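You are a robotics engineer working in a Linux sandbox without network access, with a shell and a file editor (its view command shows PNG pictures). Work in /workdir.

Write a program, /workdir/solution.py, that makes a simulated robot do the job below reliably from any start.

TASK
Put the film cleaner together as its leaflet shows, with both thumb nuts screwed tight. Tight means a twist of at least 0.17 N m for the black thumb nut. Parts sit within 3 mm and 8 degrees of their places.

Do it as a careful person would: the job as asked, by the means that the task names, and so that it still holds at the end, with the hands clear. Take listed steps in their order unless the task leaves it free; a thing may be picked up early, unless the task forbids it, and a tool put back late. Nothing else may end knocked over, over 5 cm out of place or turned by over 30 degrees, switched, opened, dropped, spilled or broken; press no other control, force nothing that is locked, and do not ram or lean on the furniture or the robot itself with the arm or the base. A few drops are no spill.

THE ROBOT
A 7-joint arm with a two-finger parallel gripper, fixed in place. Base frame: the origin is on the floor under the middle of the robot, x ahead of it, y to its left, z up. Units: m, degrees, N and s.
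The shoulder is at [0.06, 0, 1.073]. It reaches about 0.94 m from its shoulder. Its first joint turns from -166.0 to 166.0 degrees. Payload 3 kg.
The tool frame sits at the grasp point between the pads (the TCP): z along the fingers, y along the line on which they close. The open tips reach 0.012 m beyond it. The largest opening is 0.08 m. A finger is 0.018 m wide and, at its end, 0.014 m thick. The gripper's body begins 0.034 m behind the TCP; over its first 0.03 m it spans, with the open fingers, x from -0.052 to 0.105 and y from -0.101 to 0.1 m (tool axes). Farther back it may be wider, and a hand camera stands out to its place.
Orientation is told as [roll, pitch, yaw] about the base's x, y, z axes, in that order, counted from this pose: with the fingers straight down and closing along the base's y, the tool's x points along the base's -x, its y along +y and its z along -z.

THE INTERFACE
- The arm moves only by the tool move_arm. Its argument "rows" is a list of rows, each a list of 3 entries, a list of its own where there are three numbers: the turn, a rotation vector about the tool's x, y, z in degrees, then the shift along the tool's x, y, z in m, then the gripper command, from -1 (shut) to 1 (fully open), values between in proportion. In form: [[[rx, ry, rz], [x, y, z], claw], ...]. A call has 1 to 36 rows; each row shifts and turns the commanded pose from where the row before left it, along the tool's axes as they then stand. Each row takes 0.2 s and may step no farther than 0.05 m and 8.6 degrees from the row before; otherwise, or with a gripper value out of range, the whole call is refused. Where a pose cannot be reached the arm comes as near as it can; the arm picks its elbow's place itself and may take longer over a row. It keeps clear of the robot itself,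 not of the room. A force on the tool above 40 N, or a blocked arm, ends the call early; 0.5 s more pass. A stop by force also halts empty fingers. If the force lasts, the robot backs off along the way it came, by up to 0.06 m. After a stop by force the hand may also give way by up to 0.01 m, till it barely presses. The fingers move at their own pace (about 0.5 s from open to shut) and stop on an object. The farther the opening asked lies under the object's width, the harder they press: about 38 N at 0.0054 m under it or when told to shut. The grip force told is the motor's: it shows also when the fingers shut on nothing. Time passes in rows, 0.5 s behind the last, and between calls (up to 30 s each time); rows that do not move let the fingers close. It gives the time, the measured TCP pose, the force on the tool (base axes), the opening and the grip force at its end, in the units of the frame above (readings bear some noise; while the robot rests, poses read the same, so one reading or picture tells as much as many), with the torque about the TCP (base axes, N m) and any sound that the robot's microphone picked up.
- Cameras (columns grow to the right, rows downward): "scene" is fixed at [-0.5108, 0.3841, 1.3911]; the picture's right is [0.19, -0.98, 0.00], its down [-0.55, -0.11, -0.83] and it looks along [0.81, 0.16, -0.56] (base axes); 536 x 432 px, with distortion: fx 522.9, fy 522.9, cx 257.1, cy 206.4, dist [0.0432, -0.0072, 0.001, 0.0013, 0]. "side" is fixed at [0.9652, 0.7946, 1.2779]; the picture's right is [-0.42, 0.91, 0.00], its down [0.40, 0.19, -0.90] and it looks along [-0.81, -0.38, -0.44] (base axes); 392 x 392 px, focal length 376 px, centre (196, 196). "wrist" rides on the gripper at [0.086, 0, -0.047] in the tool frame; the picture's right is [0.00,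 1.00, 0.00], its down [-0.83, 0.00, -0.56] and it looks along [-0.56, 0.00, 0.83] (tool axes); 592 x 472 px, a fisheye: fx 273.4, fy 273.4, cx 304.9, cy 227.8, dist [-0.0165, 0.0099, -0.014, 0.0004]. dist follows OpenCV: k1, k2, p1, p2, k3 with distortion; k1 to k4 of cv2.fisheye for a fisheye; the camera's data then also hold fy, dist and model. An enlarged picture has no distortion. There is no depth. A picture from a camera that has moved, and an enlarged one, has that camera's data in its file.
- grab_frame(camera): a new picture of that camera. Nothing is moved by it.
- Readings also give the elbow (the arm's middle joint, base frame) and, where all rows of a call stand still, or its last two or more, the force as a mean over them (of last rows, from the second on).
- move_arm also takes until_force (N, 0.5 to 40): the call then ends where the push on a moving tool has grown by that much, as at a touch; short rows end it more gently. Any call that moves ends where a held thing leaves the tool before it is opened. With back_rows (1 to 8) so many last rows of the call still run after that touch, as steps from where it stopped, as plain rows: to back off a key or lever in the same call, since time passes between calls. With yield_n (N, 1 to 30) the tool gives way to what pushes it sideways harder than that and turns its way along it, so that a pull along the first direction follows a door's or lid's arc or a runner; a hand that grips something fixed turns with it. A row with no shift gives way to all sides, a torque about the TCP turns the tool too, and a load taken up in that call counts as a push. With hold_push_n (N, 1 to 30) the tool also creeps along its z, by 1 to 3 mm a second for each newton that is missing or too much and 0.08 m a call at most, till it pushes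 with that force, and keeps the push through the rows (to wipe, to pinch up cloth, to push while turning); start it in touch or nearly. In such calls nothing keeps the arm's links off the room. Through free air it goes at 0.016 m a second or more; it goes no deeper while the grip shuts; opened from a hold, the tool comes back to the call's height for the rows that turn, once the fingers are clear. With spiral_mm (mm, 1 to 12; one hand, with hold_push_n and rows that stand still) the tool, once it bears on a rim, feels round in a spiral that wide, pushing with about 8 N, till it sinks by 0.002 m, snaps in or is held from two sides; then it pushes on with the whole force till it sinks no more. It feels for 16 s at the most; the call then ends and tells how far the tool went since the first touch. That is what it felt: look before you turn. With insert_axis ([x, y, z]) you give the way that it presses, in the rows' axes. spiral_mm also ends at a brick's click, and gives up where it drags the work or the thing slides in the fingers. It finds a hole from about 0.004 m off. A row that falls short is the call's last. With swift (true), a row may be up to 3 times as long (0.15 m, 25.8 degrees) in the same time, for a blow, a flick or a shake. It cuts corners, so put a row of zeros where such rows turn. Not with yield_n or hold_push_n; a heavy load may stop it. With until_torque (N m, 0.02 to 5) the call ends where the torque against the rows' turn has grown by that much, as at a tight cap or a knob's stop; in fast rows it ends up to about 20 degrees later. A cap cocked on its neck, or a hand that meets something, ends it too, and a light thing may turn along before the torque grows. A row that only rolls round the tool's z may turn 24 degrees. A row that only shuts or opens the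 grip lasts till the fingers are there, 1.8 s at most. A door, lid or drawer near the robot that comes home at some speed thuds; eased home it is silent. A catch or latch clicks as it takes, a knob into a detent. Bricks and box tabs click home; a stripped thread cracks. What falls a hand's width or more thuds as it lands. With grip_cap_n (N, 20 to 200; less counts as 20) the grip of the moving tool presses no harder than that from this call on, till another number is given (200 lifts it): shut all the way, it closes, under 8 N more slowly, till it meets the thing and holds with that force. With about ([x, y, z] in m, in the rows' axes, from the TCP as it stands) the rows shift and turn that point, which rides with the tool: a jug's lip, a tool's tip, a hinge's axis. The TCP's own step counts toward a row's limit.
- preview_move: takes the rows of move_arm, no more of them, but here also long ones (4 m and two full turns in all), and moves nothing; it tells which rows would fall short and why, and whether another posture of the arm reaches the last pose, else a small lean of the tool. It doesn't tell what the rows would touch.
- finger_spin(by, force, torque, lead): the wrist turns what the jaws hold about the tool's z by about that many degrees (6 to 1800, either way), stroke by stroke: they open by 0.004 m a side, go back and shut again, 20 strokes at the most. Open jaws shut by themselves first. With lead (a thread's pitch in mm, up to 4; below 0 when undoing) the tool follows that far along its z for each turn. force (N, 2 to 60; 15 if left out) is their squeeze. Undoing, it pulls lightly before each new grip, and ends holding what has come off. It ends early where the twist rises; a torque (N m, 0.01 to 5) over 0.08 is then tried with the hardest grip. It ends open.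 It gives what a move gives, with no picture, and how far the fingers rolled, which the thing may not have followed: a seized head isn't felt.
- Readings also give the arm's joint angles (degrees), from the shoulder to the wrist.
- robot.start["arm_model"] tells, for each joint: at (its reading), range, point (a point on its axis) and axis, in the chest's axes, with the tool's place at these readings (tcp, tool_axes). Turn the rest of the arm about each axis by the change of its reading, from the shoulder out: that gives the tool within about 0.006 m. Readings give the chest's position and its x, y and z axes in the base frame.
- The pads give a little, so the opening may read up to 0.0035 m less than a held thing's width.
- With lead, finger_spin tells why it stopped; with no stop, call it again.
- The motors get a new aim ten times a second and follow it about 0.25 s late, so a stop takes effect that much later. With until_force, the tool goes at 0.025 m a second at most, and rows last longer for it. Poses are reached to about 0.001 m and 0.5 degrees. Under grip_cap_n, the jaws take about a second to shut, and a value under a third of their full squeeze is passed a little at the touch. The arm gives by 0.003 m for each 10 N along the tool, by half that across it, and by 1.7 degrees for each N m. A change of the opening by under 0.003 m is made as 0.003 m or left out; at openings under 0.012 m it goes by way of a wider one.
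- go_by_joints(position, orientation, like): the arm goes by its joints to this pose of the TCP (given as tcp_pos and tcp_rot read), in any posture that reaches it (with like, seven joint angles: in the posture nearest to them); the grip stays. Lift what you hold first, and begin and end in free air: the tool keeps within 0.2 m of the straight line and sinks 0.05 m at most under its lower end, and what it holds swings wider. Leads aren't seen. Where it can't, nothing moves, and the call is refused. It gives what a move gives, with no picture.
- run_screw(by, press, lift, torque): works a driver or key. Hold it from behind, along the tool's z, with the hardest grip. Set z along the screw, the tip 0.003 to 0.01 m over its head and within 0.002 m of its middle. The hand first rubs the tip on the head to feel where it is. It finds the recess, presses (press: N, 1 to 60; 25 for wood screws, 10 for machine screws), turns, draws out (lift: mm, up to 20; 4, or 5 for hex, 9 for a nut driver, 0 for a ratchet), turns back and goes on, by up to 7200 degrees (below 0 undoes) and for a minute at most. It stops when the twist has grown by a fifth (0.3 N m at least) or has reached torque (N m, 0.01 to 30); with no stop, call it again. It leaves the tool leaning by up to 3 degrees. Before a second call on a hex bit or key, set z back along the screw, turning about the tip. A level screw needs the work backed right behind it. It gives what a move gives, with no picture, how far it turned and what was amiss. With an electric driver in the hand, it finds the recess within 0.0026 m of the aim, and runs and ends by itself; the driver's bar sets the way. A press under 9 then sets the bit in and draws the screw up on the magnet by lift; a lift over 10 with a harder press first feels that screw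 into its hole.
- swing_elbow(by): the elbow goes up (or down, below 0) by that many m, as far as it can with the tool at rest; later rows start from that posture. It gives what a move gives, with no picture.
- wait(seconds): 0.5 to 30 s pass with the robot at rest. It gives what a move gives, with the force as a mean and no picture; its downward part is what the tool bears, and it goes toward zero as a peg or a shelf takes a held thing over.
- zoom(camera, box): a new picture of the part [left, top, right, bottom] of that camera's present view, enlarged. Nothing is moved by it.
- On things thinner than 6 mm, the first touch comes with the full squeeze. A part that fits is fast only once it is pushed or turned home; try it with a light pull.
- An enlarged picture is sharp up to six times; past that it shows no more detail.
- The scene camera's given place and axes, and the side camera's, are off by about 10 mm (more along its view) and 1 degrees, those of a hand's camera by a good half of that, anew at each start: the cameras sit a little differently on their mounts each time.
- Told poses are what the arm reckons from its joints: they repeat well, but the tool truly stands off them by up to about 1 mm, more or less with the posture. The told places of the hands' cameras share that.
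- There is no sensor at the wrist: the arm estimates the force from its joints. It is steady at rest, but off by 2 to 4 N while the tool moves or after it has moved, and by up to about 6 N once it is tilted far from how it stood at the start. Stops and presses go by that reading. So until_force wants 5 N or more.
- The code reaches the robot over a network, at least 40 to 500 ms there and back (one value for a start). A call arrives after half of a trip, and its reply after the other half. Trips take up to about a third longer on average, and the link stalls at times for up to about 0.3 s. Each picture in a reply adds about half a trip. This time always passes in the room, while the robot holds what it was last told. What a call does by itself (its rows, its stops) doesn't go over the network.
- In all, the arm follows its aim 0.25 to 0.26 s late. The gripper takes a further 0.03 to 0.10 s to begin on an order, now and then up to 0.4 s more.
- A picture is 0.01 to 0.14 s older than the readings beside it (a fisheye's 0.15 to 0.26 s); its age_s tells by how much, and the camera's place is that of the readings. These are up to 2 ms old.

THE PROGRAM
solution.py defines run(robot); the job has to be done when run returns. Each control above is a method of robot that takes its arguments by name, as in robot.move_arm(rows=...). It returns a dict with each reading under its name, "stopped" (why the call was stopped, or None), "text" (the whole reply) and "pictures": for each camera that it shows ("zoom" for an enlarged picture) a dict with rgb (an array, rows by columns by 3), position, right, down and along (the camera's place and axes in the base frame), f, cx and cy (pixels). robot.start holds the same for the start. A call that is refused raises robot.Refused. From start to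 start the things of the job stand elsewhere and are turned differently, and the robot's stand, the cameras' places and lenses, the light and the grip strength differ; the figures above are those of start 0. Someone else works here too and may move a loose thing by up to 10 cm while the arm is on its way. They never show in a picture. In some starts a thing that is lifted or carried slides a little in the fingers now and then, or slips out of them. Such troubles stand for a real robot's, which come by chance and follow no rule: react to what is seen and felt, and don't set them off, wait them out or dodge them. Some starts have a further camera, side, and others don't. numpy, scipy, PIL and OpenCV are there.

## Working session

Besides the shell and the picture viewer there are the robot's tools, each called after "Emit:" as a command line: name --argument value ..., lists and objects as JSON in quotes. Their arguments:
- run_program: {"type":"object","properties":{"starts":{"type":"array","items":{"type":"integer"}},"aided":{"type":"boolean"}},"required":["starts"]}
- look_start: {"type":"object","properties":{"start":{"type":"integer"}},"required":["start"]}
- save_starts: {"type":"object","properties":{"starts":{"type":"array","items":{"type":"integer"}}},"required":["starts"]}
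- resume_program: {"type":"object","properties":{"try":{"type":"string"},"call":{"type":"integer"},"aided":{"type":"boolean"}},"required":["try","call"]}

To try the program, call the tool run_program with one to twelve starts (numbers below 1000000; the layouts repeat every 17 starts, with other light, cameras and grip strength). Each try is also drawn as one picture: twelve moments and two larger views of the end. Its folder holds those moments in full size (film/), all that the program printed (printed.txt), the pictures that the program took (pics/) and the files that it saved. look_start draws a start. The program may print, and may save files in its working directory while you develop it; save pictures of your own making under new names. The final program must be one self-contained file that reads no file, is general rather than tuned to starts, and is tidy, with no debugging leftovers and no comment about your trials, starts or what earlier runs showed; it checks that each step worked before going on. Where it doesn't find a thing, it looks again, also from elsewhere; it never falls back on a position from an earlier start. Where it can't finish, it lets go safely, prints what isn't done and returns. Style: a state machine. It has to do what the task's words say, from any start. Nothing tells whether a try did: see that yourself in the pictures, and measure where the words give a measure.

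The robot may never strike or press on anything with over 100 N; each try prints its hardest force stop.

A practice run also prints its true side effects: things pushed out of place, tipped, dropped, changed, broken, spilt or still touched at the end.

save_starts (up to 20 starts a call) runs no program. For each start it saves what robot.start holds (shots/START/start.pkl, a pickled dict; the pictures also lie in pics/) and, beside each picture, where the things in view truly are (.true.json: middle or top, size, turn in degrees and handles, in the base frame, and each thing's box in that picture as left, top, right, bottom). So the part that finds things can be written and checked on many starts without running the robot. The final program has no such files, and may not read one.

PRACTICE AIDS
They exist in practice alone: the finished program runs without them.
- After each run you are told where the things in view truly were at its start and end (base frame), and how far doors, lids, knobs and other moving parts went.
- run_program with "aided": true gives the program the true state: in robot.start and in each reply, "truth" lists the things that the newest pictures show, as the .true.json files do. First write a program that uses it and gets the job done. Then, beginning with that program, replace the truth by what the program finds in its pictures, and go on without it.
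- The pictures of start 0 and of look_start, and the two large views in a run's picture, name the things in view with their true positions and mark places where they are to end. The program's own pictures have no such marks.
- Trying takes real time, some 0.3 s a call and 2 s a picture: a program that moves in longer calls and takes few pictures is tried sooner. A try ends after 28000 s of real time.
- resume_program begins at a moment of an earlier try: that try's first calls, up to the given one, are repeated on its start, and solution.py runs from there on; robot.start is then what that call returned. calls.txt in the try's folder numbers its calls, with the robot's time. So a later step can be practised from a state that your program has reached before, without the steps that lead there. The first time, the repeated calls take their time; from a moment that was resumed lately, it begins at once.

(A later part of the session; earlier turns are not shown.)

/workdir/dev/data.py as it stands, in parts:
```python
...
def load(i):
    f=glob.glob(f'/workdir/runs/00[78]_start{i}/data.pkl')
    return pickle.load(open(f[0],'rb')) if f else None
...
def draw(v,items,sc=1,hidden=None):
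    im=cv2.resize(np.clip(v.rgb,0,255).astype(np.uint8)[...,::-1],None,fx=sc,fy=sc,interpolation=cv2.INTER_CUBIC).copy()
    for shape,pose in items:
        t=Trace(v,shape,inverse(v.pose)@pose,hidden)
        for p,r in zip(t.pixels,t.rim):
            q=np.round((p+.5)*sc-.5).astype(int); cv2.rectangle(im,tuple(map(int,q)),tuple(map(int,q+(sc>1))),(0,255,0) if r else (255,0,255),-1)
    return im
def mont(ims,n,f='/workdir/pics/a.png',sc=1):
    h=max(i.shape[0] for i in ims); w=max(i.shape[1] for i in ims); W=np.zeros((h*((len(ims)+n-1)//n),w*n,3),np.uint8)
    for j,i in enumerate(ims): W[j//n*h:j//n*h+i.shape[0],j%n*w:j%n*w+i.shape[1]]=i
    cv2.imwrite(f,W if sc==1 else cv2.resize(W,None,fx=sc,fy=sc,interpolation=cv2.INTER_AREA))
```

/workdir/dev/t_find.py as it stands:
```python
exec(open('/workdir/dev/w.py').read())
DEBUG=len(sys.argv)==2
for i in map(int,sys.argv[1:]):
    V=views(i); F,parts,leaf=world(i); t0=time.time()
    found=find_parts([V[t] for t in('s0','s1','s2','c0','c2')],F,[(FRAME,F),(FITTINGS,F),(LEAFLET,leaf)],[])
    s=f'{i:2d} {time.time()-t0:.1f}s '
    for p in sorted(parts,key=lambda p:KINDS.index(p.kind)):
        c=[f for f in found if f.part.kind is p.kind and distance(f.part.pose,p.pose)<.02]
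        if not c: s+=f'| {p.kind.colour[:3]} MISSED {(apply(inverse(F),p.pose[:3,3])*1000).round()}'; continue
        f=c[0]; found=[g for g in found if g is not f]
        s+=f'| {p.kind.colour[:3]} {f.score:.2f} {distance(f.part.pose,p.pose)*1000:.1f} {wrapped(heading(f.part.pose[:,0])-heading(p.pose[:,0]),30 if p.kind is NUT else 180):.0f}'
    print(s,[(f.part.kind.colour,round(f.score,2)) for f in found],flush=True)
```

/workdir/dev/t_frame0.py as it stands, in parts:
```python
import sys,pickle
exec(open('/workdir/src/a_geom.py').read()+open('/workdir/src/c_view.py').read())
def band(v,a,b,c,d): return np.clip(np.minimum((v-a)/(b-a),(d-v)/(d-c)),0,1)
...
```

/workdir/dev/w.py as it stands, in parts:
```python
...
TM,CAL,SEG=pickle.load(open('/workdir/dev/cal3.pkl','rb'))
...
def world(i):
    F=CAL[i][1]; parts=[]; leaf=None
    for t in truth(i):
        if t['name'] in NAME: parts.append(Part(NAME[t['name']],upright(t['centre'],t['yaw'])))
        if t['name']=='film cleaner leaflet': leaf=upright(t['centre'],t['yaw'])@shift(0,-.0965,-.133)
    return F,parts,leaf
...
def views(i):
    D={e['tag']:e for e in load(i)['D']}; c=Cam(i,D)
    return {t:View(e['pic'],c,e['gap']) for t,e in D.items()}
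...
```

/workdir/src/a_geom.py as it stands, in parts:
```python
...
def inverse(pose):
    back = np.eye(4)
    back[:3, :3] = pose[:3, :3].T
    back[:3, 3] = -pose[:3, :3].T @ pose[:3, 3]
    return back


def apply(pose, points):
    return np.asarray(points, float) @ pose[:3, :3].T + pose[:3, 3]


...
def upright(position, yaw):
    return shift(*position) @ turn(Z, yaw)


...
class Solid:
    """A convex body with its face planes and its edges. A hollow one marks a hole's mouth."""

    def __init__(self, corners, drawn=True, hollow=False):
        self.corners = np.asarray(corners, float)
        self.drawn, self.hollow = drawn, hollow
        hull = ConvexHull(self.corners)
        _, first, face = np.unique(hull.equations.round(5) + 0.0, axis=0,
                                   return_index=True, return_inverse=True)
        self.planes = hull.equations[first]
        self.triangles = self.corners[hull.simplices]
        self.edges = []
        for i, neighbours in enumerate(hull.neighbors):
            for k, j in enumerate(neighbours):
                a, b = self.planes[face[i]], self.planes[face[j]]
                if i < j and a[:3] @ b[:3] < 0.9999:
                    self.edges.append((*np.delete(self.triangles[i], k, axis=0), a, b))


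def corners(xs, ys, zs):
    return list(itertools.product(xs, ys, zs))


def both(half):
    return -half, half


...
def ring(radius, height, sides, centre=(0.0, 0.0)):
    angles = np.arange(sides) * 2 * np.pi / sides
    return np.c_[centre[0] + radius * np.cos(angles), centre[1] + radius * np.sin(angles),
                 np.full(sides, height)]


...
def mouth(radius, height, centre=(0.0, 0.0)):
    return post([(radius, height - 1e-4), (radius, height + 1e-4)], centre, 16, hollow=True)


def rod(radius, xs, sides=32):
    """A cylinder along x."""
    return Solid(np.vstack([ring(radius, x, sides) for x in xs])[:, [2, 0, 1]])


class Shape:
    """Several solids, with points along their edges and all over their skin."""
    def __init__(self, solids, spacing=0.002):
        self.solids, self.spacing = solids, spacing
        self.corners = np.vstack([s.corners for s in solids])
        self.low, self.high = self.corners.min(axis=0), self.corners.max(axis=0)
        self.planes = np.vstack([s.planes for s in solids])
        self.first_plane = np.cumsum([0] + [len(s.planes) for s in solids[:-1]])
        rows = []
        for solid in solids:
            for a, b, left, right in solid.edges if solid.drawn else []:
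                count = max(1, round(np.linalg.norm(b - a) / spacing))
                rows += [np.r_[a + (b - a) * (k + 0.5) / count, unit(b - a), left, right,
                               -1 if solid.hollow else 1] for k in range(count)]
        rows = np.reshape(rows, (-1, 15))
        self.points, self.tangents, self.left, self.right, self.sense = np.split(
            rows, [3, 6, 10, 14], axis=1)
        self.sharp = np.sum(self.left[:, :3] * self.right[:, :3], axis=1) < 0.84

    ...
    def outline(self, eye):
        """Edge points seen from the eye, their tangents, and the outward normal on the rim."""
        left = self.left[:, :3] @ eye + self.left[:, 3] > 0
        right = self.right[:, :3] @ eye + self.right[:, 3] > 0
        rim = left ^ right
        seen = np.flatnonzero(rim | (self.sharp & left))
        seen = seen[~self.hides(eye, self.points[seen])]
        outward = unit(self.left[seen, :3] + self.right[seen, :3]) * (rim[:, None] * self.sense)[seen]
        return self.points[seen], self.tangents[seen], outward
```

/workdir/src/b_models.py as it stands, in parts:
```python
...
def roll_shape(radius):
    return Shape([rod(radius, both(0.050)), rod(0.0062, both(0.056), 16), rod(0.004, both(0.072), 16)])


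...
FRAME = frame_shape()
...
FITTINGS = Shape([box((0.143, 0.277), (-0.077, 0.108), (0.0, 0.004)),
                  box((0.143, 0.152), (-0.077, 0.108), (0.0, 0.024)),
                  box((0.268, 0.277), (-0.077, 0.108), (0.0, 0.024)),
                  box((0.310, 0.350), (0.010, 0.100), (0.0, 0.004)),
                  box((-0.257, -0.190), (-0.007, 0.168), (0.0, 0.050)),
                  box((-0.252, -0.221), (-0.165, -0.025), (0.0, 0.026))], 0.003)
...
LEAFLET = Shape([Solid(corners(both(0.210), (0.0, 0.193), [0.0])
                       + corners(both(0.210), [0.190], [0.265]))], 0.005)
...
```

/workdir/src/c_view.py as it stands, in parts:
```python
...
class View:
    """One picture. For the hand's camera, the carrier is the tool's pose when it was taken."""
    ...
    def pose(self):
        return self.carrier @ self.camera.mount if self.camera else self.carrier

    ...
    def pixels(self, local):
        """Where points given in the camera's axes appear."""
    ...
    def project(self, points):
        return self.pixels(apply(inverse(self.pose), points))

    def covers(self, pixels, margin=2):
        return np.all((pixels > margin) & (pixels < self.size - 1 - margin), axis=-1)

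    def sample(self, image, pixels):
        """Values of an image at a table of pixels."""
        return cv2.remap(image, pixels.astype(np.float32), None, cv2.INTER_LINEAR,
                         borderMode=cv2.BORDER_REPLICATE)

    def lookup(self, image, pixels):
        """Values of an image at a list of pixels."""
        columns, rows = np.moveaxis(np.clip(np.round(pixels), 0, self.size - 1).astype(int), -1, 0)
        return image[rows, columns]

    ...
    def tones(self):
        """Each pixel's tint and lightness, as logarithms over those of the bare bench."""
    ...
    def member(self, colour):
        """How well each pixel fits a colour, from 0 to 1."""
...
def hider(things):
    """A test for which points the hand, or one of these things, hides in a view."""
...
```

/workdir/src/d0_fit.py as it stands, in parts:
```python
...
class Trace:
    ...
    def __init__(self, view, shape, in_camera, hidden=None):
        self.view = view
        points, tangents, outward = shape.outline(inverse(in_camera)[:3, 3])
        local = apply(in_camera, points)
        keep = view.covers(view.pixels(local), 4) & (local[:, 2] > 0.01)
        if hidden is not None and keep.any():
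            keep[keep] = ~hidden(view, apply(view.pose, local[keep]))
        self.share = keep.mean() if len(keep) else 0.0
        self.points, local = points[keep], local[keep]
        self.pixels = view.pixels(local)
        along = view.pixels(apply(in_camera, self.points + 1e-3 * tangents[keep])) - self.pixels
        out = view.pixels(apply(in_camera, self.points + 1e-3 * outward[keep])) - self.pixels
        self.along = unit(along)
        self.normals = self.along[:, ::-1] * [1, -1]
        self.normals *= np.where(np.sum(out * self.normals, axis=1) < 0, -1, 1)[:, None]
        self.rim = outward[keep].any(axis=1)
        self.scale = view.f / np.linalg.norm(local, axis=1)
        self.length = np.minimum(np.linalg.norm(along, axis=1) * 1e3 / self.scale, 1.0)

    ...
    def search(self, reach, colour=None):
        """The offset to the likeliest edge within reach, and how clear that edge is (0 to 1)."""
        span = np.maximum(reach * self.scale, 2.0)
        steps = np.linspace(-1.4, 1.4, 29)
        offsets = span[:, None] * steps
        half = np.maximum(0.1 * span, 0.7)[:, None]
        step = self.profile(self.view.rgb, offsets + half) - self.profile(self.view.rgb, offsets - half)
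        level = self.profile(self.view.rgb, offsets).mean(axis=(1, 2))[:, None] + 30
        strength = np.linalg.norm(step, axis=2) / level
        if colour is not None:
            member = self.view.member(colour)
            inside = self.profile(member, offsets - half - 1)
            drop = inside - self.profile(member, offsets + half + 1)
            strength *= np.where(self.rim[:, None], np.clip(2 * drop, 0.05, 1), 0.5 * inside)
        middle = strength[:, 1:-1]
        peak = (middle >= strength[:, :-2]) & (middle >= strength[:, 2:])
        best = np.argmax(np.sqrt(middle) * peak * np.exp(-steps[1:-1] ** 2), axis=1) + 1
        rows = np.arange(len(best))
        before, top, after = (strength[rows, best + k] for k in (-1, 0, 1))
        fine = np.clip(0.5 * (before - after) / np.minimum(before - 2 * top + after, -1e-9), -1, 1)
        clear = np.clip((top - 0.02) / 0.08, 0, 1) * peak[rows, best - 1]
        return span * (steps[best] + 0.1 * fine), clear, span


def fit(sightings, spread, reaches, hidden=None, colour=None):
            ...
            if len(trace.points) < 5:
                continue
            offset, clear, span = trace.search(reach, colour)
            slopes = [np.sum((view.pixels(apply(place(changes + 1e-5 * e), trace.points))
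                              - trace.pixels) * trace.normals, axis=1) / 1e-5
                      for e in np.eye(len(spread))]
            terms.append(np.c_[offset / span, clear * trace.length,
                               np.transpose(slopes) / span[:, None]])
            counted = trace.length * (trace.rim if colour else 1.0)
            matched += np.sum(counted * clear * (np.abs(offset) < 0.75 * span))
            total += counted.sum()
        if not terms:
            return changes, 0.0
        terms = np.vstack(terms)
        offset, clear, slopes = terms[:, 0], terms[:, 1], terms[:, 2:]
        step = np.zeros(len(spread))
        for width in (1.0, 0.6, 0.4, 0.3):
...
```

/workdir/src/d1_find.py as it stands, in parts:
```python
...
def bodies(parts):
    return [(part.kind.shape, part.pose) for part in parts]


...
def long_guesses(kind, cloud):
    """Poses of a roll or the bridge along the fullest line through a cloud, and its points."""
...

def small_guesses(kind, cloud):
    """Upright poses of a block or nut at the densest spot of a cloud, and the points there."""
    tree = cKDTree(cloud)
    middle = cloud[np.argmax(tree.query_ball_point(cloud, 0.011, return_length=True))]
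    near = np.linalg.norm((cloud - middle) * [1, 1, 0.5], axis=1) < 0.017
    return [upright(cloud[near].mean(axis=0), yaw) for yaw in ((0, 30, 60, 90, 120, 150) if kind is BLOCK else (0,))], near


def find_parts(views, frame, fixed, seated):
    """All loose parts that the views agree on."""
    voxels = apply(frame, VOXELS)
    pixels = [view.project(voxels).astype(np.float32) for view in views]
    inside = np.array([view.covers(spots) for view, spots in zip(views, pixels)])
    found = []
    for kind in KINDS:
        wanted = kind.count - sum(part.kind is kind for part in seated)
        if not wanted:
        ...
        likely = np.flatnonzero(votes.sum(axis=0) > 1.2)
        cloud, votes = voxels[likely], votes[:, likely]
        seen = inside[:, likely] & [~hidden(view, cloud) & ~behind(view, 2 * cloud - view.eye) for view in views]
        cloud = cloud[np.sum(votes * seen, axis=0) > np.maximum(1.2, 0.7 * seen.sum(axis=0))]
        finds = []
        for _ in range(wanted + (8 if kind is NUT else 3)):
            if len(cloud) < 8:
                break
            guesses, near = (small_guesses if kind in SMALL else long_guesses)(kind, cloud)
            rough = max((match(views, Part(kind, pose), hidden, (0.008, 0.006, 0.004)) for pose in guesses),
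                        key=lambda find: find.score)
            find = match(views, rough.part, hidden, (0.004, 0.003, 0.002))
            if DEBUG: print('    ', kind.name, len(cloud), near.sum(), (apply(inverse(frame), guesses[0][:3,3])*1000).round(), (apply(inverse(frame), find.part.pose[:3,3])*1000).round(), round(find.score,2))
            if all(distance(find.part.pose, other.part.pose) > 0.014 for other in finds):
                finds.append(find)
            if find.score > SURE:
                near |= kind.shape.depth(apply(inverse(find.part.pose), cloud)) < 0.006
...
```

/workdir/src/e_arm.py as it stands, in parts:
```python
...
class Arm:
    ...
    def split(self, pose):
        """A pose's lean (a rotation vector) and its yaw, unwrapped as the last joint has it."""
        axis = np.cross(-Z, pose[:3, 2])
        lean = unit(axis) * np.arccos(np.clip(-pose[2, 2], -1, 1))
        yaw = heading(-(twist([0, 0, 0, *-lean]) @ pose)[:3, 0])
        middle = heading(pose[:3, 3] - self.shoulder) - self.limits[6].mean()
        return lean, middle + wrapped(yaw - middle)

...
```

```bash
cd /workdir && python - <<'EOF'
s=open('src/a_geom.py').read()
s=s.replace('''    """A convex body with its face planes and its edges. A hollow one marks a hole's mouth."""

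    def __init__(self, corners, drawn=True, hollow=False):
        self.corners = np.asarray(corners, float)
        self.drawn, self.hollow = drawn, hollow''','''    """A convex body. A hollow one marks a hole's mouth; a steel one lacks its part's colour."""

    def __init__(self, corners, drawn=True, hollow=False, steel=False):
        self.corners = np.asarray(corners, float)
        self.drawn, self.hollow, self.steel = drawn, hollow, steel''')
s=s.replace('''def rod(radius, xs, sides=32):
    """A cylinder along x."""
    return Solid(np.vstack([ring(radius, x, sides) for x in xs])[:, [2, 0, 1]])''','''def rod(radius, xs, sides=32, steel=False):
    """A cylinder along x."""
    return Solid(np.vstack([ring(radius, x, sides) for x in xs])[:, [2, 0, 1]], steel=steel)''')
s=s.replace('''-1 if solid.hollow else 1] for k in range(count)]
        rows = np.reshape(rows, (-1, 15))
        self.points, self.tangents, self.left, self.right, self.sense = np.split(
            rows, [3, 6, 10, 14], axis=1)''','''-1 if solid.hollow else 1, solid.steel] for k in range(count)]
        rows = np.reshape(rows, (-1, 16))
        self.points, self.tangents, self.left, self.right, self.sense, self.steel = np.split(
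            rows, [3, 6, 10, 14, 15], axis=1)''')
s=s.replace('''"""Edge points seen from the eye, their tangents, and the outward normal on the rim."""''','''"""Edge points seen from the eye, their tangents, outward normals on the rim, and which are steel."""''')
s=s.replace('''return self.points[seen], self.tangents[seen], outward''','''return self.points[seen], self.tangents[seen], outward, self.steel[seen, 0] > 0''')
open('src/a_geom.py','w').write(s)
s=open('src/b_models.py').read()
s=s.replace('''Shape([rod(radius, both(0.050)), rod(0.0062, both(0.056), 16), rod(0.004, both(0.072), 16)])''','''Shape([rod(radius, both(0.050)), rod(0.0062, both(0.056), 16, steel=True),
                  rod(0.004, both(0.072), 16, steel=True)])''')
open('src/b_models.py','w').write(s)
s=open('src/d0_fit.py').read()
s=s.replace("points, tangents, outward = shape","points, tangents, outward, steel = shape")
s=s.replace("self.rim = outward[keep].any(axis=1)","self.rim, self.steel = outward[keep].any(axis=1), steel[keep]")
s=s.replace('''            strength *= np.where(self.rim[:, None], np.clip(2 * drop, 0.05, 1), 0.5 * inside)''','''            fitting = np.where(self.rim[:, None], np.clip(2 * drop, 0.05, 1), 0.5 * inside)
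            strength *= np.where(self.steel[:, None], 0.25, fitting)''')
s=s.replace("(trace.rim if colour else 1.0)","(trace.rim & ~trace.steel if colour else 1.0)")
s=s.replace("        self.share = keep.mean() if len(keep) else 0.0\n","")
open('src/d0_fit.py','w').write(s)
EOF
cat > dev/t_find2.py <<'EOF'
exec(open('/workdir/dev/w.py').read())
DEBUG=False; ims=[]
for i,tags in ((2,('s0','s2','c2')),(7,('s0','s2','c2')),(15,('s0','s2','c2'))):
    V=views(i); F,parts,leaf=world(i)
    found=find_parts([V[t] for t in('s0','s1','s2','c0','c2')],F,[(FRAME,F),(FITTINGS,F),(LEAFLET,leaf)],[])
    print([round(float(f.score),2) for f in found])
    ims+=[draw(V[t],bodies(f.part for f in found)) for t in tags]
mont(ims,3)
EOF
python dev/t_find2.py
```

```text
[0.97, 0.88, 0.86, 0.64, 0.82, 0.92, 0.88, 0.99, 0.78]
[0.91, 0.84, 0.89, 0.83, 0.83, 0.88, 0.87, 0.99, 0.9]
[0.93, 0.83, 0.84, 0.56, 0.7, 0.86, 0.85, 0.85, 0.67]
```

View /workdir/pics/a.png

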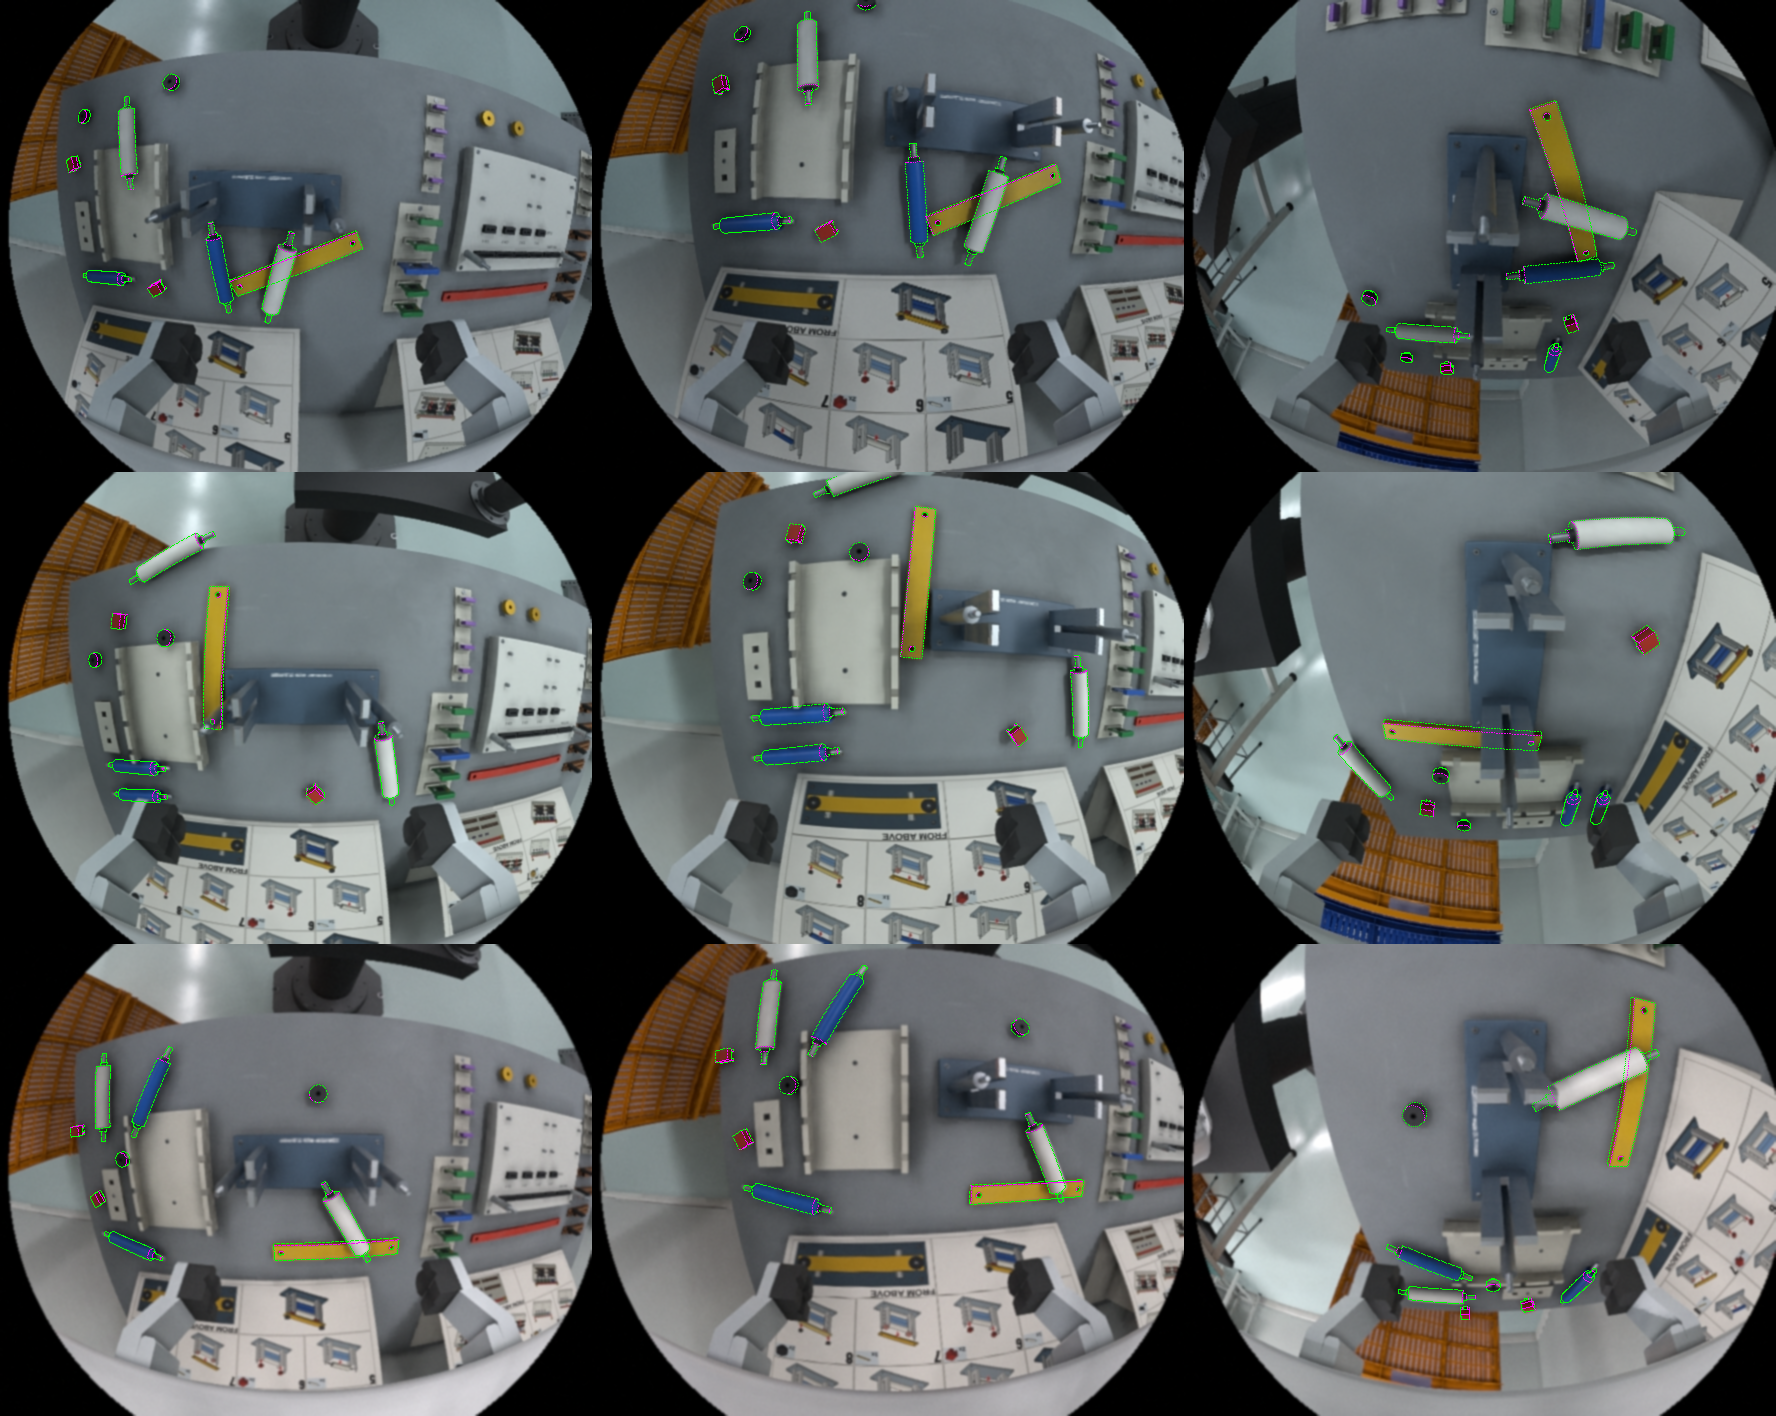

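```bash
cd /workdir && python - <<'EOF'
s=open('src/d1_find.py').read()
a=s.index('def small_guesses'); b=s.index('def find_parts')
s=s[:a]+'''def small_guesses(kind, cloud, views):
    """Upright poses of a block or nut where a cloud is most like a blob, and the points there."""
    contrast = 0.0
    for view in views:
        local = apply(inverse(view.pose), cloud)[:, None]
        inner, outer = (view.lookup(view.member(kind.colour), view.pixels(local + ring(radius, 0.0, 10))).mean(axis=1)
                        for radius in (0.007, 0.018))
        contrast += np.maximum(inner - outer, 0) ** 2 * view.covers(view.pixels(local[:, 0]))
    middle = cloud[np.argmax(contrast)]
    near = np.linalg.norm((cloud - middle) * [1, 1, 0.5], axis=1) < 0.016
    return [upright(middle - 0.003 * Z, yaw) for yaw in range(0, 180 if kind is BLOCK else 30, 30)], near


'''+s[b:]
s=s.replace("(small_guesses if kind in SMALL else long_guesses)(kind, cloud)","small_guesses(kind, cloud, views) if kind in SMALL else long_guesses(kind, cloud)")
open('src/d1_find.py','w').write(s)
EOF
export OMP_NUM_THREADS=1 OPENBLAS_NUM_THREADS=1; python dev/t_find.py 0 1 2 3 4 5 6 7 > /tmp/a.txt 2>&1 & python dev/t_find.py 8 9 10 11 13 14 15 16 > /tmp/b.txt 2>&1; wait; cat /tmp/a.txt /tmp/b.txt | cut -c1-9,70-
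cat > dev/t_crate.py <<'EOF'
exec(open('/workdir/dev/w.py').read())
G=np.array(corners(np.arange(.44,1.1,.01),np.arange(-.7,.7,.01),np.arange(-.05,.5,.03)))
for i in CAL:
    V=views(i); F=CAL[i][1]; st=load(i)['start']
    vs=[V[t] for t in('s0','s1','s2','c1','c2')]+[View(p) for k,p in st['pictures'].items() if k!='wrist']
    hit=np.zeros(len(G)); seen=hit.copy()
    for v in vs:
        t=v.tones[0]; m=(((t[...,0]-t[...,2]>.6)&(t[...,0]-t[...,1]>.25))|(t[...,2]-t[...,0]>.6)).astype(np.uint8); m=cv2.morphologyEx(m,cv2.MORPH_CLOSE,np.ones((7,7)))
        P=apply(F,G); uv=v.project(P); ok=v.covers(uv)
        if v.camera: ok&=~hider([])(v,P)
        hit+=ok*v.lookup(m,uv); seen+=ok
    g=G[(hit>=4)&(hit==seen)]
    print(i,len(g),*( (np.percentile(g,[1,99],axis=0).T.round(2).tolist()) if len(g) else []),apply(inverse(F),Arm(type('R',(),dict(start=st))).pose[:3,3]).round(2))
EOF
python dev/t_crate.py
```

```text
 0 4.2s |.8 -0| yel 0.70 1.6 0| red 0.89 2.4 0| red 0.91 2.0 -2| bla 0.82 2.5 3| bla 0.98 2.4 0 []
 1 2.7s |1.4 0| yel 0.84 0.8 0| red 0.92 0.9 0| red 0.84 1.4 1| bla 0.99 1.5 -10| bla 0.83 0.5 -15 []
 2 2.7s |.2 -0| yel 0.82 3.3 -1| red 0.92 4.3 -0| red 0.87 3.7 -3| bla 0.99 2.3 2| bla 0.78 2.0 -10 []
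 3 4.6s |.6 0| yel 0.72 1.6 -0| red 0.86 1.4 -0| red 0.88 2.2 -1| bla 1.00 2.0 9| bla 0.61 1.7 -13 []
 4 3.7s |.3 0| yel 0.56 1.0 -0| red 0.84 2.1 -2| red 0.89 1.9 2| bla 0.87 1.4 -10| bla 0.97 1.4 -1 []
 5 4.1s |.0 0| yel 0.73 2.6 -0| red 0.84 2.4 -1| red 0.91 2.1 -1| bla 0.96 2.5 14| bla 0.81 2.5 -15 []
 6 3.5s |3.1 0| yel 0.72 3.2 0| red 0.87 3.6 2| red 0.87 2.2 -2| bla 0.95 3.0 8| bla 0.89 2.9 -1 []
 7 2.8s |.8 0| yel 0.83 1.6 -0| red 0.88 1.7 1| red 0.86 2.3 -0| bla 1.00 2.3 3| bla 0.90 1.8 4 []
 8 3.8s |1.9 1| yel 0.58 1.2 0| red 0.92 1.9 -1| red 0.86 1.6 1| bla 1.00 1.1 11| bla 0.96 1.6 -9 []
 9 3.4s |1.4 -1| yel 0.79 1.7 -0| red 0.80 2.0 -1| red 0.89 1.3 -0| bla 0.85 1.2 -12| bla 0.58 1.3 -5 []
10 3.1s |1.3 -0| yel 0.78 1.0 1| red 0.80 1.0 1| red 0.90 1.2 -0| bla 0.92 1.0 -14| bla 0.99 0.6 8 []
11 3.1s |.9 0| yel 0.77 1.2 0| red 0.92 0.8 -1| red 0.86 0.2 -2| bla 1.00 0.4 13| bla 0.99 1.4 -9 []
13 3.9s |0.8 0| yel 0.75 1.2 -0| red 0.82 1.1 -2| red 0.86 1.8 1| bla 0.98 1.1 -1| bla 0.94 2.0 -13 []
14 2.9s | 0.7 -0| yel 0.79 1.4 0| red 0.91 1.0 -1| red 0.90 1.4 -0| bla 1.00 1.2 -5| bla 0.88 0.9 -10 []
15 3.3s |.9 -0| yel 0.70 2.4 0| red 0.87 0.7 -3| red 0.86 2.0 -2| bla 0.84 1.3 6| bla 0.68 1.4 13 []
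16 2.9s |1.5 -0| yel 0.63 1.7 0| red 0.85 1.7 -0| red 0.85 2.1 3| bla 0.95 2.3 10| bla 0.96 1.3 -5 []
0 374 [0.55, 0.74] [-0.19, -0.03] [-0.05, 0.01] [ 0.3  -0.29  0.37]
1 870 [0.44, 0.72] [-0.26, 0.0] [-0.05, 0.07] [ 0.11 -0.38  0.37]
2 423 [0.44, 0.66] [-0.13, 0.0] [-0.05, 0.16] [ 0.11 -0.23  0.32]
3 3644 [0.44, 0.9] [-0.18, 0.01] [-0.05, 0.16] [-0.32  0.06  0.36]
4 742 [0.45, 0.69] [-0.21, -0.01] [-0.05, 0.04] [-0.29  0.02  0.4 ]
5 2987 [0.44, 0.85] [-0.29, 0.0] [-0.05, 0.13] [ 0.43 -0.22  0.38]
6 600 [0.44, 0.65] [-0.26, -0.06] [-0.05, 0.1] [ 0.07 -0.27  0.33]
7 2577 [0.44, 0.8] [-0.32, -0.03] [-0.05, 0.13] [ 0.27 -0.29  0.38]
8 1482 [0.44, 0.77] [-0.29, 0.0] [-0.05, 0.07] [ 0.19 -0.25  0.33]
9 635 [0.53, 0.74] [-0.23, 0.0] [-0.05, 0.1] [ 0.01 -0.02  0.4 ]
10 496 [0.45, 0.74] [-0.27, 0.0] [-0.05, 0.01] [ 0.08 -0.14  0.36]
11 1242 [0.44, 0.74] [-0.27, -0.0] [-0.05, 0.07] [-0.03 -0.05  0.35]
13 1660 [0.44, 0.74] [-0.3, -0.05] [-0.05, 0.1] [ 0.09 -0.19  0.32]
14 1859 [0.44, 0.85] [-0.32, -0.07] [-0.05, 0.13] [ 0.29 -0.16  0.33]
15 677 [0.44, 0.73] [-0.28, -0.03] [-0.05, 0.04] [ 0.18 -0.07  0.39]
16 450 [0.46, 0.69] [-0.27, -0.0] [-0.05, 0.01] [ 0.01 -0.14  0.31]
```

```bash
cd /workdir && cat > dev/t_crate2.py <<'EOF'
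exec(open('/workdir/dev/w.py').read())
YY,ZZ=np.meshgrid(np.arange(-.45,.25,.003),np.arange(.5,-.4,-.003)); ims=[]
for i in CAL:
    V=views(i); F=CAL[i][1]; st=load(i)['start']; vs=[V[t] for t in('s0','s1','s2','c2')]
    best=[]
    for x in np.arange(.5,.95,.01):
      for a in (-12,-8,-4,0,4,8,12):
        P=apply(F,np.stack([x+np.tan(np.radians(a))*(YY+.15),YY,ZZ],-1))[::2,::2]; I=[];M=[]
        for v in vs:
            uv=v.project(P); t=v.sample(v.tones[0],uv); m=v.covers(uv)&(t[...,0]-t[...,2]>.4); l=v.sample(v.tones[1],uv); l=cv2.GaussianBlur(l,(0,0),.7)-cv2.GaussianBlur(l,(0,0),3); I.append(l*m)
        best.append((sum((I[j]*I[k]).sum()/np.sqrt((I[j]**2).sum()*(I[k]**2).sum()+1e-9) for j in range(4) for k in range(j)),x,a))
    best.sort(reverse=True); print(i,np.round(best[:2],2).tolist(),flush=True)
    if i in(0,3,5,9,14,16): ims.append(st['pictures']['scene']['rgb'][...,::-1])
mont(ims,3)
EOF
python dev/t_crate2.py
```

```text
0 [[1.23, 0.71, 12.0], [1.23, 0.7, 12.0]]
1 [[0.97, 0.7, 12.0], [0.96, 0.69, 12.0]]
2 [[0.6, 0.69, 12.0], [0.6, 0.7, 12.0]]
3 [[1.06, 0.69, 12.0], [1.06, 0.73, 4.0]]
4 [[1.38, 0.7, 12.0], [1.36, 0.71, 12.0]]
5 [[0.99, 0.71, 12.0], [0.98, 0.73, -4.0]]
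6 [[1.28, 0.7, 12.0], [1.27, 0.69, 12.0]]
7 [[0.98, 0.71, 12.0], [0.97, 0.7, 12.0]]
8 [[1.27, 0.7, 12.0], [1.25, 0.69, 12.0]]
9 [[1.39, 0.69, 12.0], [1.37, 0.7, 12.0]]
10 [[1.19, 0.72, 0.0], [1.17, 0.73, 4.0]]
11 [[1.3, 0.7, 12.0], [1.29, 0.69, 12.0]]
13 [[1.18, 0.7, 12.0], [1.17, 0.72, 0.0]]
14 [[1.28, 0.71, 12.0], [1.27, 0.7, 12.0]]
15 [[1.14, 0.71, 12.0], [1.13, 0.7, 12.0]]
16 [[1.16, 0.7, 12.0], [1.14, 0.71, 12.0]]
```

View /workdir/pics/a.png

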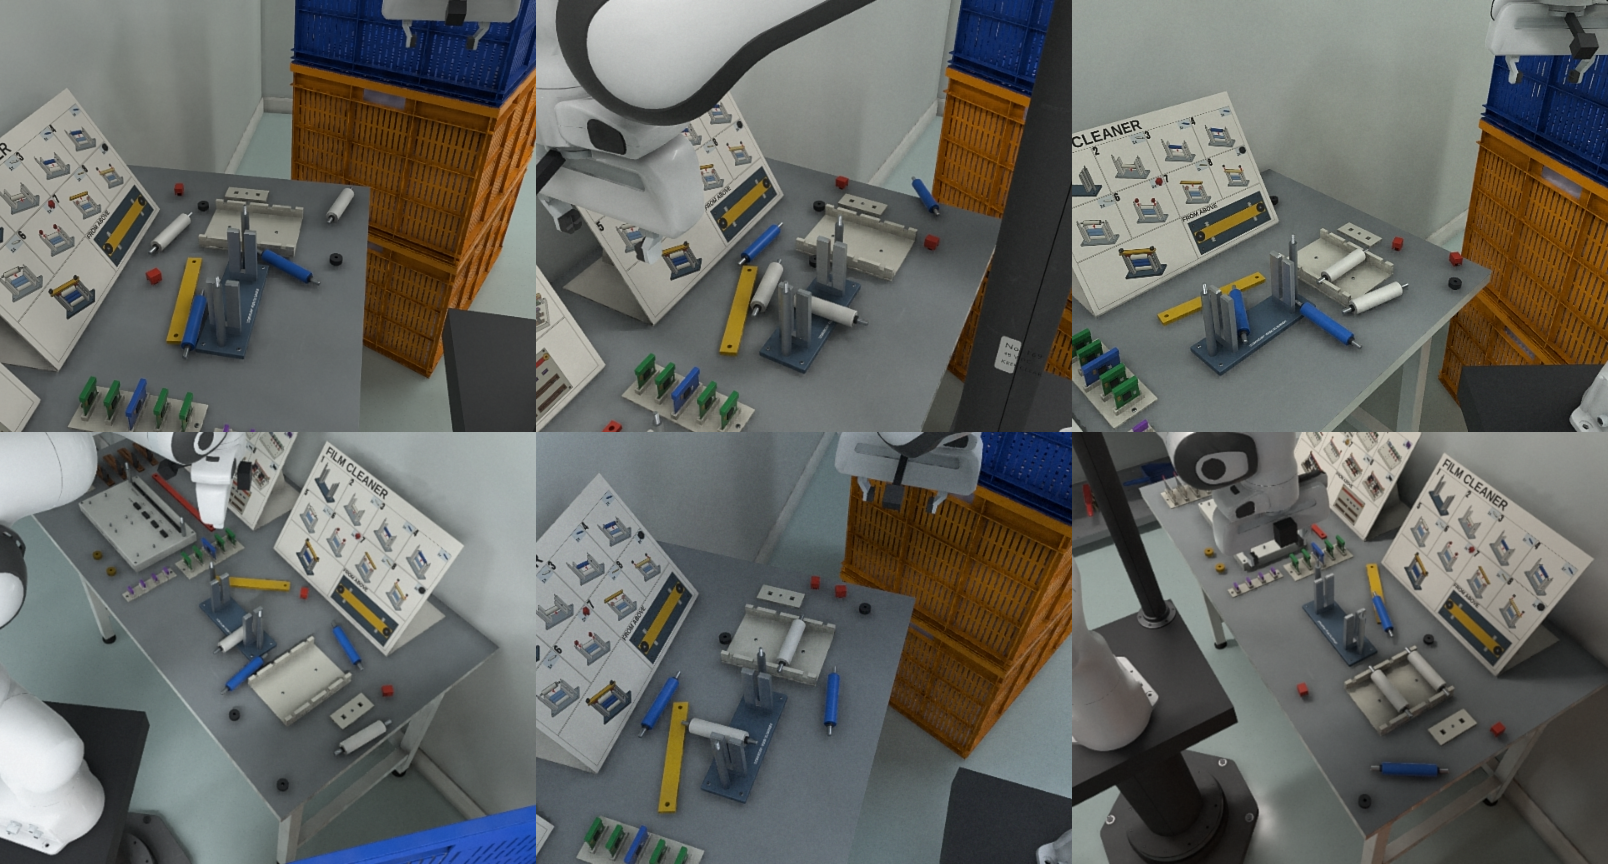

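```bash
cd /workdir && cat runs/008_start12/printed.txt | tail -20; cat runs/008_start12/calls.txt | tail; ls runs/008_start12 runs/007_start0; python - <<'EOF'
import pickle
s=pickle.load(open('/workdir/shots/0/start.pkl','rb'))
print(s['arm_model']['range'],s['tcp_rot'],s['tcp_pos'],{k:v for k,v in s['pictures']['wrist'].items() if k!='rgb'})
print(s.keys())
EOF
tail -32 runs/014_start9/printed.txt | cut -c1-330
```

```text
no posture
Traceback (most recent call last):
  File "solution.py", line 22, in run
    go(B@downward([0.15,0.10,0.28],90)@turn(Y,20)); grab('s2')
    ~~^^^^^^^^^^^^^^^^^^^^^^^^^^^^^^^^^^^^^^^^^^^^
  File "solution.py", line 12, in go
    a.go(T); errs.append(np.r_[(a.pose-T)[:3,3]*1000,rotation_between(T,a.pose)])
    ~~~~^^^
  File "<string>", line 348, in go
<run_path>.Setback: the arm stopped: fell short
3 5.6 s move_arm
4 6.5 s move_arm
5 6.7 s zoom
6 7.9 s move_arm
7 8.8 s move_arm
8 9.0 s zoom
9 10.2 s move_arm
10 12.8 s move_arm
11 12.9 s grab_frame
12 14.6 s move_arm
runs/007_start0:
calls.txt
data.pkl
film
film.png
pics
printed.txt
solution.py

runs/008_start12:
calls.txt
film
film.png
pics
printed.txt
solution.py
[[-164.0, 164.0], [-99.0, 99.0], [-164.0, 164.0], [6.0, 174.0], [-164.0, 164.0], [-33.0, 179.0], [-209.0, 119.0]] [0.0, 0.0, 0.1] [0.402, 0.2718, 1.1051] {'position': array([0.3156, 0.272 , 1.1529]), 'right': array([-0.0011,  1.    ,  0.0012]), 'down': array([8.266e-01, 2.000e-04, 5.627e-01]), 'along': array([ 0.5627,  0.0017, -0.8266]), 'f': 273.4, 'cx': 304.9, 'cy': 227.8, 'fy': 273.4, 'dist': array([-0.0165,  0.0099, -0.014 ,  0.0004]), 'model': 'fisheye', 'age_s': 0.213}
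dict_keys(['stopped', 'text', 't', 'tcp_pos', 'tcp_rot', 'wrist_force', 'torque', 'finger_gap', 'grip_force', 'joint angles', 'elbow', 'chest position', 'chest axes', 'pictures', 'arm_model'])
   nut [-87.7465  -0.0468 153.8012] -83.0 0
spiral [-87.0386   0.6596 160.2012] [0.4, 0.1, -0.3] [0.0, 0.05, 0.03] 0.0214 40.8 stopped in row 6: it sank and bears again, or is held from two sides; the commanded pose is now the measured one None
  > ['stopped in row 6: it sank and bears again, or is held from two sides; the commanded pose is now the measured one']
   nut [-87.0386   0.6596 150.8012] -82.0 0
back [-87.1796   1.084  160.3012] [-1.5, -1.3, 5.3] [-0.17, 0.03, 0.04] 0.0214 41.1 None None
  > []
   nut [-87.0386   0.6596 150.8012] 38.0 1
fwd [-87.18     0.6598 159.5012] [-1.8, -1.1, 3.3] [-0.13, -0.11, 0.07] 0.0214 40.7 None None
  > []
   nut [-87.0386   0.6596 149.8012] 128.0 0
spin [-87.6749   0.731  157.3012] [1.6, 0.4, -1.1] [-0.08, 0.2, -0.12] 0.0348 0.1 None None
  > ['fingers rolled: 721.0\nstrokes: 7']
   nut [-87.0386   0.6596 147.8012] 128.0 0
0.06 None 120.0 2 None [-0.29, 0.05, 0.1]   nut [-87.0386   0.6596 147.8012] 8.0 0
0.06 None 120.0 2 None [-0.13, 0.15, -0.02]   nut [-87.0386   0.6596 147.8012] -111.0 0
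0.06 None 120.0 2 None [-0.18, 0.18, 0.02]   nut [-87.0386   0.6596 146.8012] 128.0 0
0.1 None 120.0 2 None [0.07, 0.06, 0.07]   nut [-87.0386   0.6596 146.8012] 8.0 0
0.14 None 120.0 2 None [0.08, 0.08, 0.04]   nut [-87.0386   0.6596 146.8012] -112.0 0
0.17 None 120.0 2 None [0.13, 0.24, -0.03]   nut [-87.0386   0.6596 145.8012] 128.0 0
0.2 None 120.0 2 None [-0.04, 0.08, 0.04]   nut [-87.0386   0.6596 145.8012] 7.0 0
0.25 None 120.0 2 None [-0.01, 0.4, 0.02]   nut [-87.0386   0.6596 145.8012] -112.0 0
0.3 None 120.0 2 None [-0.12, 0.22, 0.08]   nut [-87.0386   0.6596 144.8012] 128.0 0
0.35 None 120.0 2 None [0.09, 0.05, -0.04]   nut [-87.0386   0.6596 144.8012] 27.0 0
0.4 None 120.0 2 None [-0.12, 0.25, -0.01]   nut [-87.0386   0.6596 144.8012] 20.0 0
0.5 None 120.0 2 None [-0.08, 0.16, 0.08]   nut [-87.0386   0.6596 144.8012] 17.0 0
0.6 None 120.0 2 None [-0.04, 0.2, 0.05]   nut [-87.0386   0.6596 144.8012] 15.0 0
0.8 None 120.0 2 None [0.07, 0.07, 0.1]   nut [-87.0386   0.6596 144.8012] 15.0 0
1.0 None 120.0 2 None [-0.04, 0.18, -0.05]   nut [-87.0386   0.6596 144.8012] 14.0 0
```

```bash
cd /workdir && ls -la src && cat src/d1_find.py
```

```text
total 72
drwxr-xr-x 2 agent agent 4096 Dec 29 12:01 .
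drwxr-xr-x 8 agent agent 4096 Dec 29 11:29 ..
-rw-r--r-- 1 agent agent 7679 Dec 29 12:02 a_geom.py
-rw-r--r-- 1 agent agent 8549 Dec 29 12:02 b_models.py
-rw-r--r-- 1 agent agent 5788 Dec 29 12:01 c_view.py
-rw-r--r-- 1 agent agent 4974 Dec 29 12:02 d0_fit.py
-rw-r--r-- 1 agent agent 6157 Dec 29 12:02 d1_find.py
-rw-r--r-- 1 agent agent 6094 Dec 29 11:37 e_arm.py
-rw-r--r-- 1 agent agent 9327 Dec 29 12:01 f_plan.py


# ---------------------------------------------------------------- finding things

# A part as the pictures show it, and how well they bear it out (0 to 1).
Find = namedtuple("Find", "part score")
SURE = 0.5

# Where loose parts are sought, in the frame's axes: low over the bench, and all over the frame.
VOXELS = np.vstack([corners(np.arange(-0.20, 0.46, 0.004), np.arange(-0.25, 0.38, 0.004), np.arange(0.006, 0.04, 0.005)),
                    corners(np.arange(-0.13, 0.13, 0.004), np.arange(-0.09, 0.09, 0.004), np.arange(0.041, 0.17, 0.005))])


def bodies(parts):
    return [(part.kind.shape, part.pose) for part in parts]


def filled(views, part, hidden):
    """How much of what should be seen of a part has its colour."""
    points = apply(part.pose, part.kind.core)
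    values = []
    for view in views:
        pixels = view.project(points)
        values.extend(view.lookup(view.member(part.kind.colour), pixels[view.covers(pixels) & ~hidden(view, points)]))
    return np.sum(values) / max(len(values), 0.3 * len(points))


def match(views, part, hidden, reaches, slide=0.01, tilt=0.1, swivel=0.3):
    """Moves a part from a guess to where the views show it."""
    kind, guess = part
    axes = shift(*guess[:3, 3])

    def moved(changes):
        return axes @ twist(changes) @ inverse(axes) @ guess

    sightings = [(view, kind.shape, lambda changes, back=inverse(view.pose): back @ moved(changes))
                 for view in views]
    changes, support = fit(sightings, [*np.broadcast_to(slide, 3), tilt, tilt, swivel], reaches, hidden, kind.colour)
    part = Part(kind, levelled(kind, moved(changes)))
    return Find(part, support * filled(views, part, hidden))


def levelled(kind, pose):
    """Takes out the turns that cannot be seen: a roll's about its axis, a bridge's upside down."""
    if kind in ROLLS:
        pose = pose.copy()
        pose[:3, 1] = unit(np.cross(Z, pose[:3, 0]))
        pose[:3, 2] = np.cross(pose[:3, 0], pose[:3, 1])
    return pose @ turn(X, 180) if kind is BRIDGE and pose[2, 2] < 0 else pose


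def long_guesses(kind, cloud):
    """Poses of a roll or the bridge along the fullest line through a cloud, and its points."""
    half, thick = np.abs(kind.core[:, 0]).max(), kind.shape.high[1] + 0.003
    ends = cloud[np.random.default_rng(0).integers(len(cloud), size=(150, 2))]
    middles, axes = ends.mean(axis=1), unit(ends[:, 1] - ends[:, 0])
    for _ in range(4):
        offsets = cloud - middles[:, None]
        along = np.einsum("ijk,ik->ij", offsets, axes)
        near = (np.abs(along) < half + 0.02) & (np.sum(offsets ** 2, axis=2) - along ** 2 < thick ** 2)
        near = near[np.argmax(near.sum(axis=1) * (np.abs(axes[:, 2]) < 0.8))]
        middles = cloud[near].mean(axis=0, keepdims=True)
        axes = np.linalg.svd(cloud[near] - middles, full_matrices=False)[2][:1]
    low, high = np.percentile((cloud[near] - middles) @ axes[0], [1, 99])
    places = [(low + high) / 2] + ([low + half, high - half] if abs(high - low - 2 * half) > 0.012 else [])
    poses = [upright(middles[0] + place * axes[0], heading(axes[0])) @ turn(Y, slant(axes[0]) - 90) for place in places]
    return poses, near


def small_guesses(kind, cloud, views):
    """Upright poses of a block or nut where a cloud is most like a blob, and the points there."""
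    contrast = 0.0
    for view in views:
        local = apply(inverse(view.pose), cloud)[:, None]
        inner, outer = (view.lookup(view.member(kind.colour), view.pixels(local + ring(radius, 0.0, 10))).mean(axis=1)
                        for radius in (0.007, 0.018))
        contrast += np.maximum(inner - outer, 0) ** 2 * view.covers(view.pixels(local[:, 0]))
    middle = cloud[np.argmax(contrast)]
    near = np.linalg.norm((cloud - middle) * [1, 1, 0.5], axis=1) < 0.016
    return [upright(middle - 0.003 * Z, yaw) for yaw in range(0, 180 if kind is BLOCK else 30, 30)], near


def find_parts(views, frame, fixed, seated):
    """All loose parts that the views agree on."""
    voxels = apply(frame, VOXELS)
    pixels = [view.project(voxels).astype(np.float32) for view in views]
    inside = np.array([view.covers(spots) for view, spots in zip(views, pixels)])
    found = []
    for kind in KINDS:
        wanted = kind.count - sum(part.kind is kind for part in seated)
        if not wanted:
            continue
        things = fixed + bodies(seated + [find.part for find in found])
        hidden, behind = hider(things), hider(fixed[-1:] + bodies(part for part in seated if part.kind is kind))
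        votes = np.array([view.lookup(view.member(kind.colour), spots) for view, spots in zip(views, pixels)]) * inside
        likely = np.flatnonzero(votes.sum(axis=0) > 1.2)
        cloud, votes = voxels[likely], votes[:, likely]
        seen = inside[:, likely] & [~hidden(view, cloud) & ~behind(view, 2 * cloud - view.eye) for view in views]
        cloud = cloud[np.sum(votes * seen, axis=0) > np.maximum(1.2, 0.7 * seen.sum(axis=0))]
        finds = []
        for _ in range(wanted + (8 if kind is NUT else 3)):
            if len(cloud) < 8:
                break
            guesses, near = small_guesses(kind, cloud, views) if kind in SMALL else long_guesses(kind, cloud)
            rough = max((match(views, Part(kind, pose), hidden, (0.008, 0.006, 0.004)) for pose in guesses),
                        key=lambda find: find.score)
            find = match(views, rough.part, hidden, (0.004, 0.003, 0.002))
            if DEBUG: print('    ', kind.name, len(cloud), near.sum(), (apply(inverse(frame), guesses[0][:3,3])*1000).round(), (apply(inverse(frame), find.part.pose[:3,3])*1000).round(), round(find.score,2))
            if all(distance(find.part.pose, other.part.pose) > 0.014 for other in finds):
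                finds.append(find)
            if find.score > SURE:
                near |= kind.shape.depth(apply(inverse(find.part.pose), cloud)) < 0.006
            cloud = cloud[~near]
            if sum(find.score > 0.75 for find in finds) >= wanted:
                break
        found += sorted((find for find in finds if find.score > 0.25), key=lambda find: -find.score)[:wanted]
    return found
```

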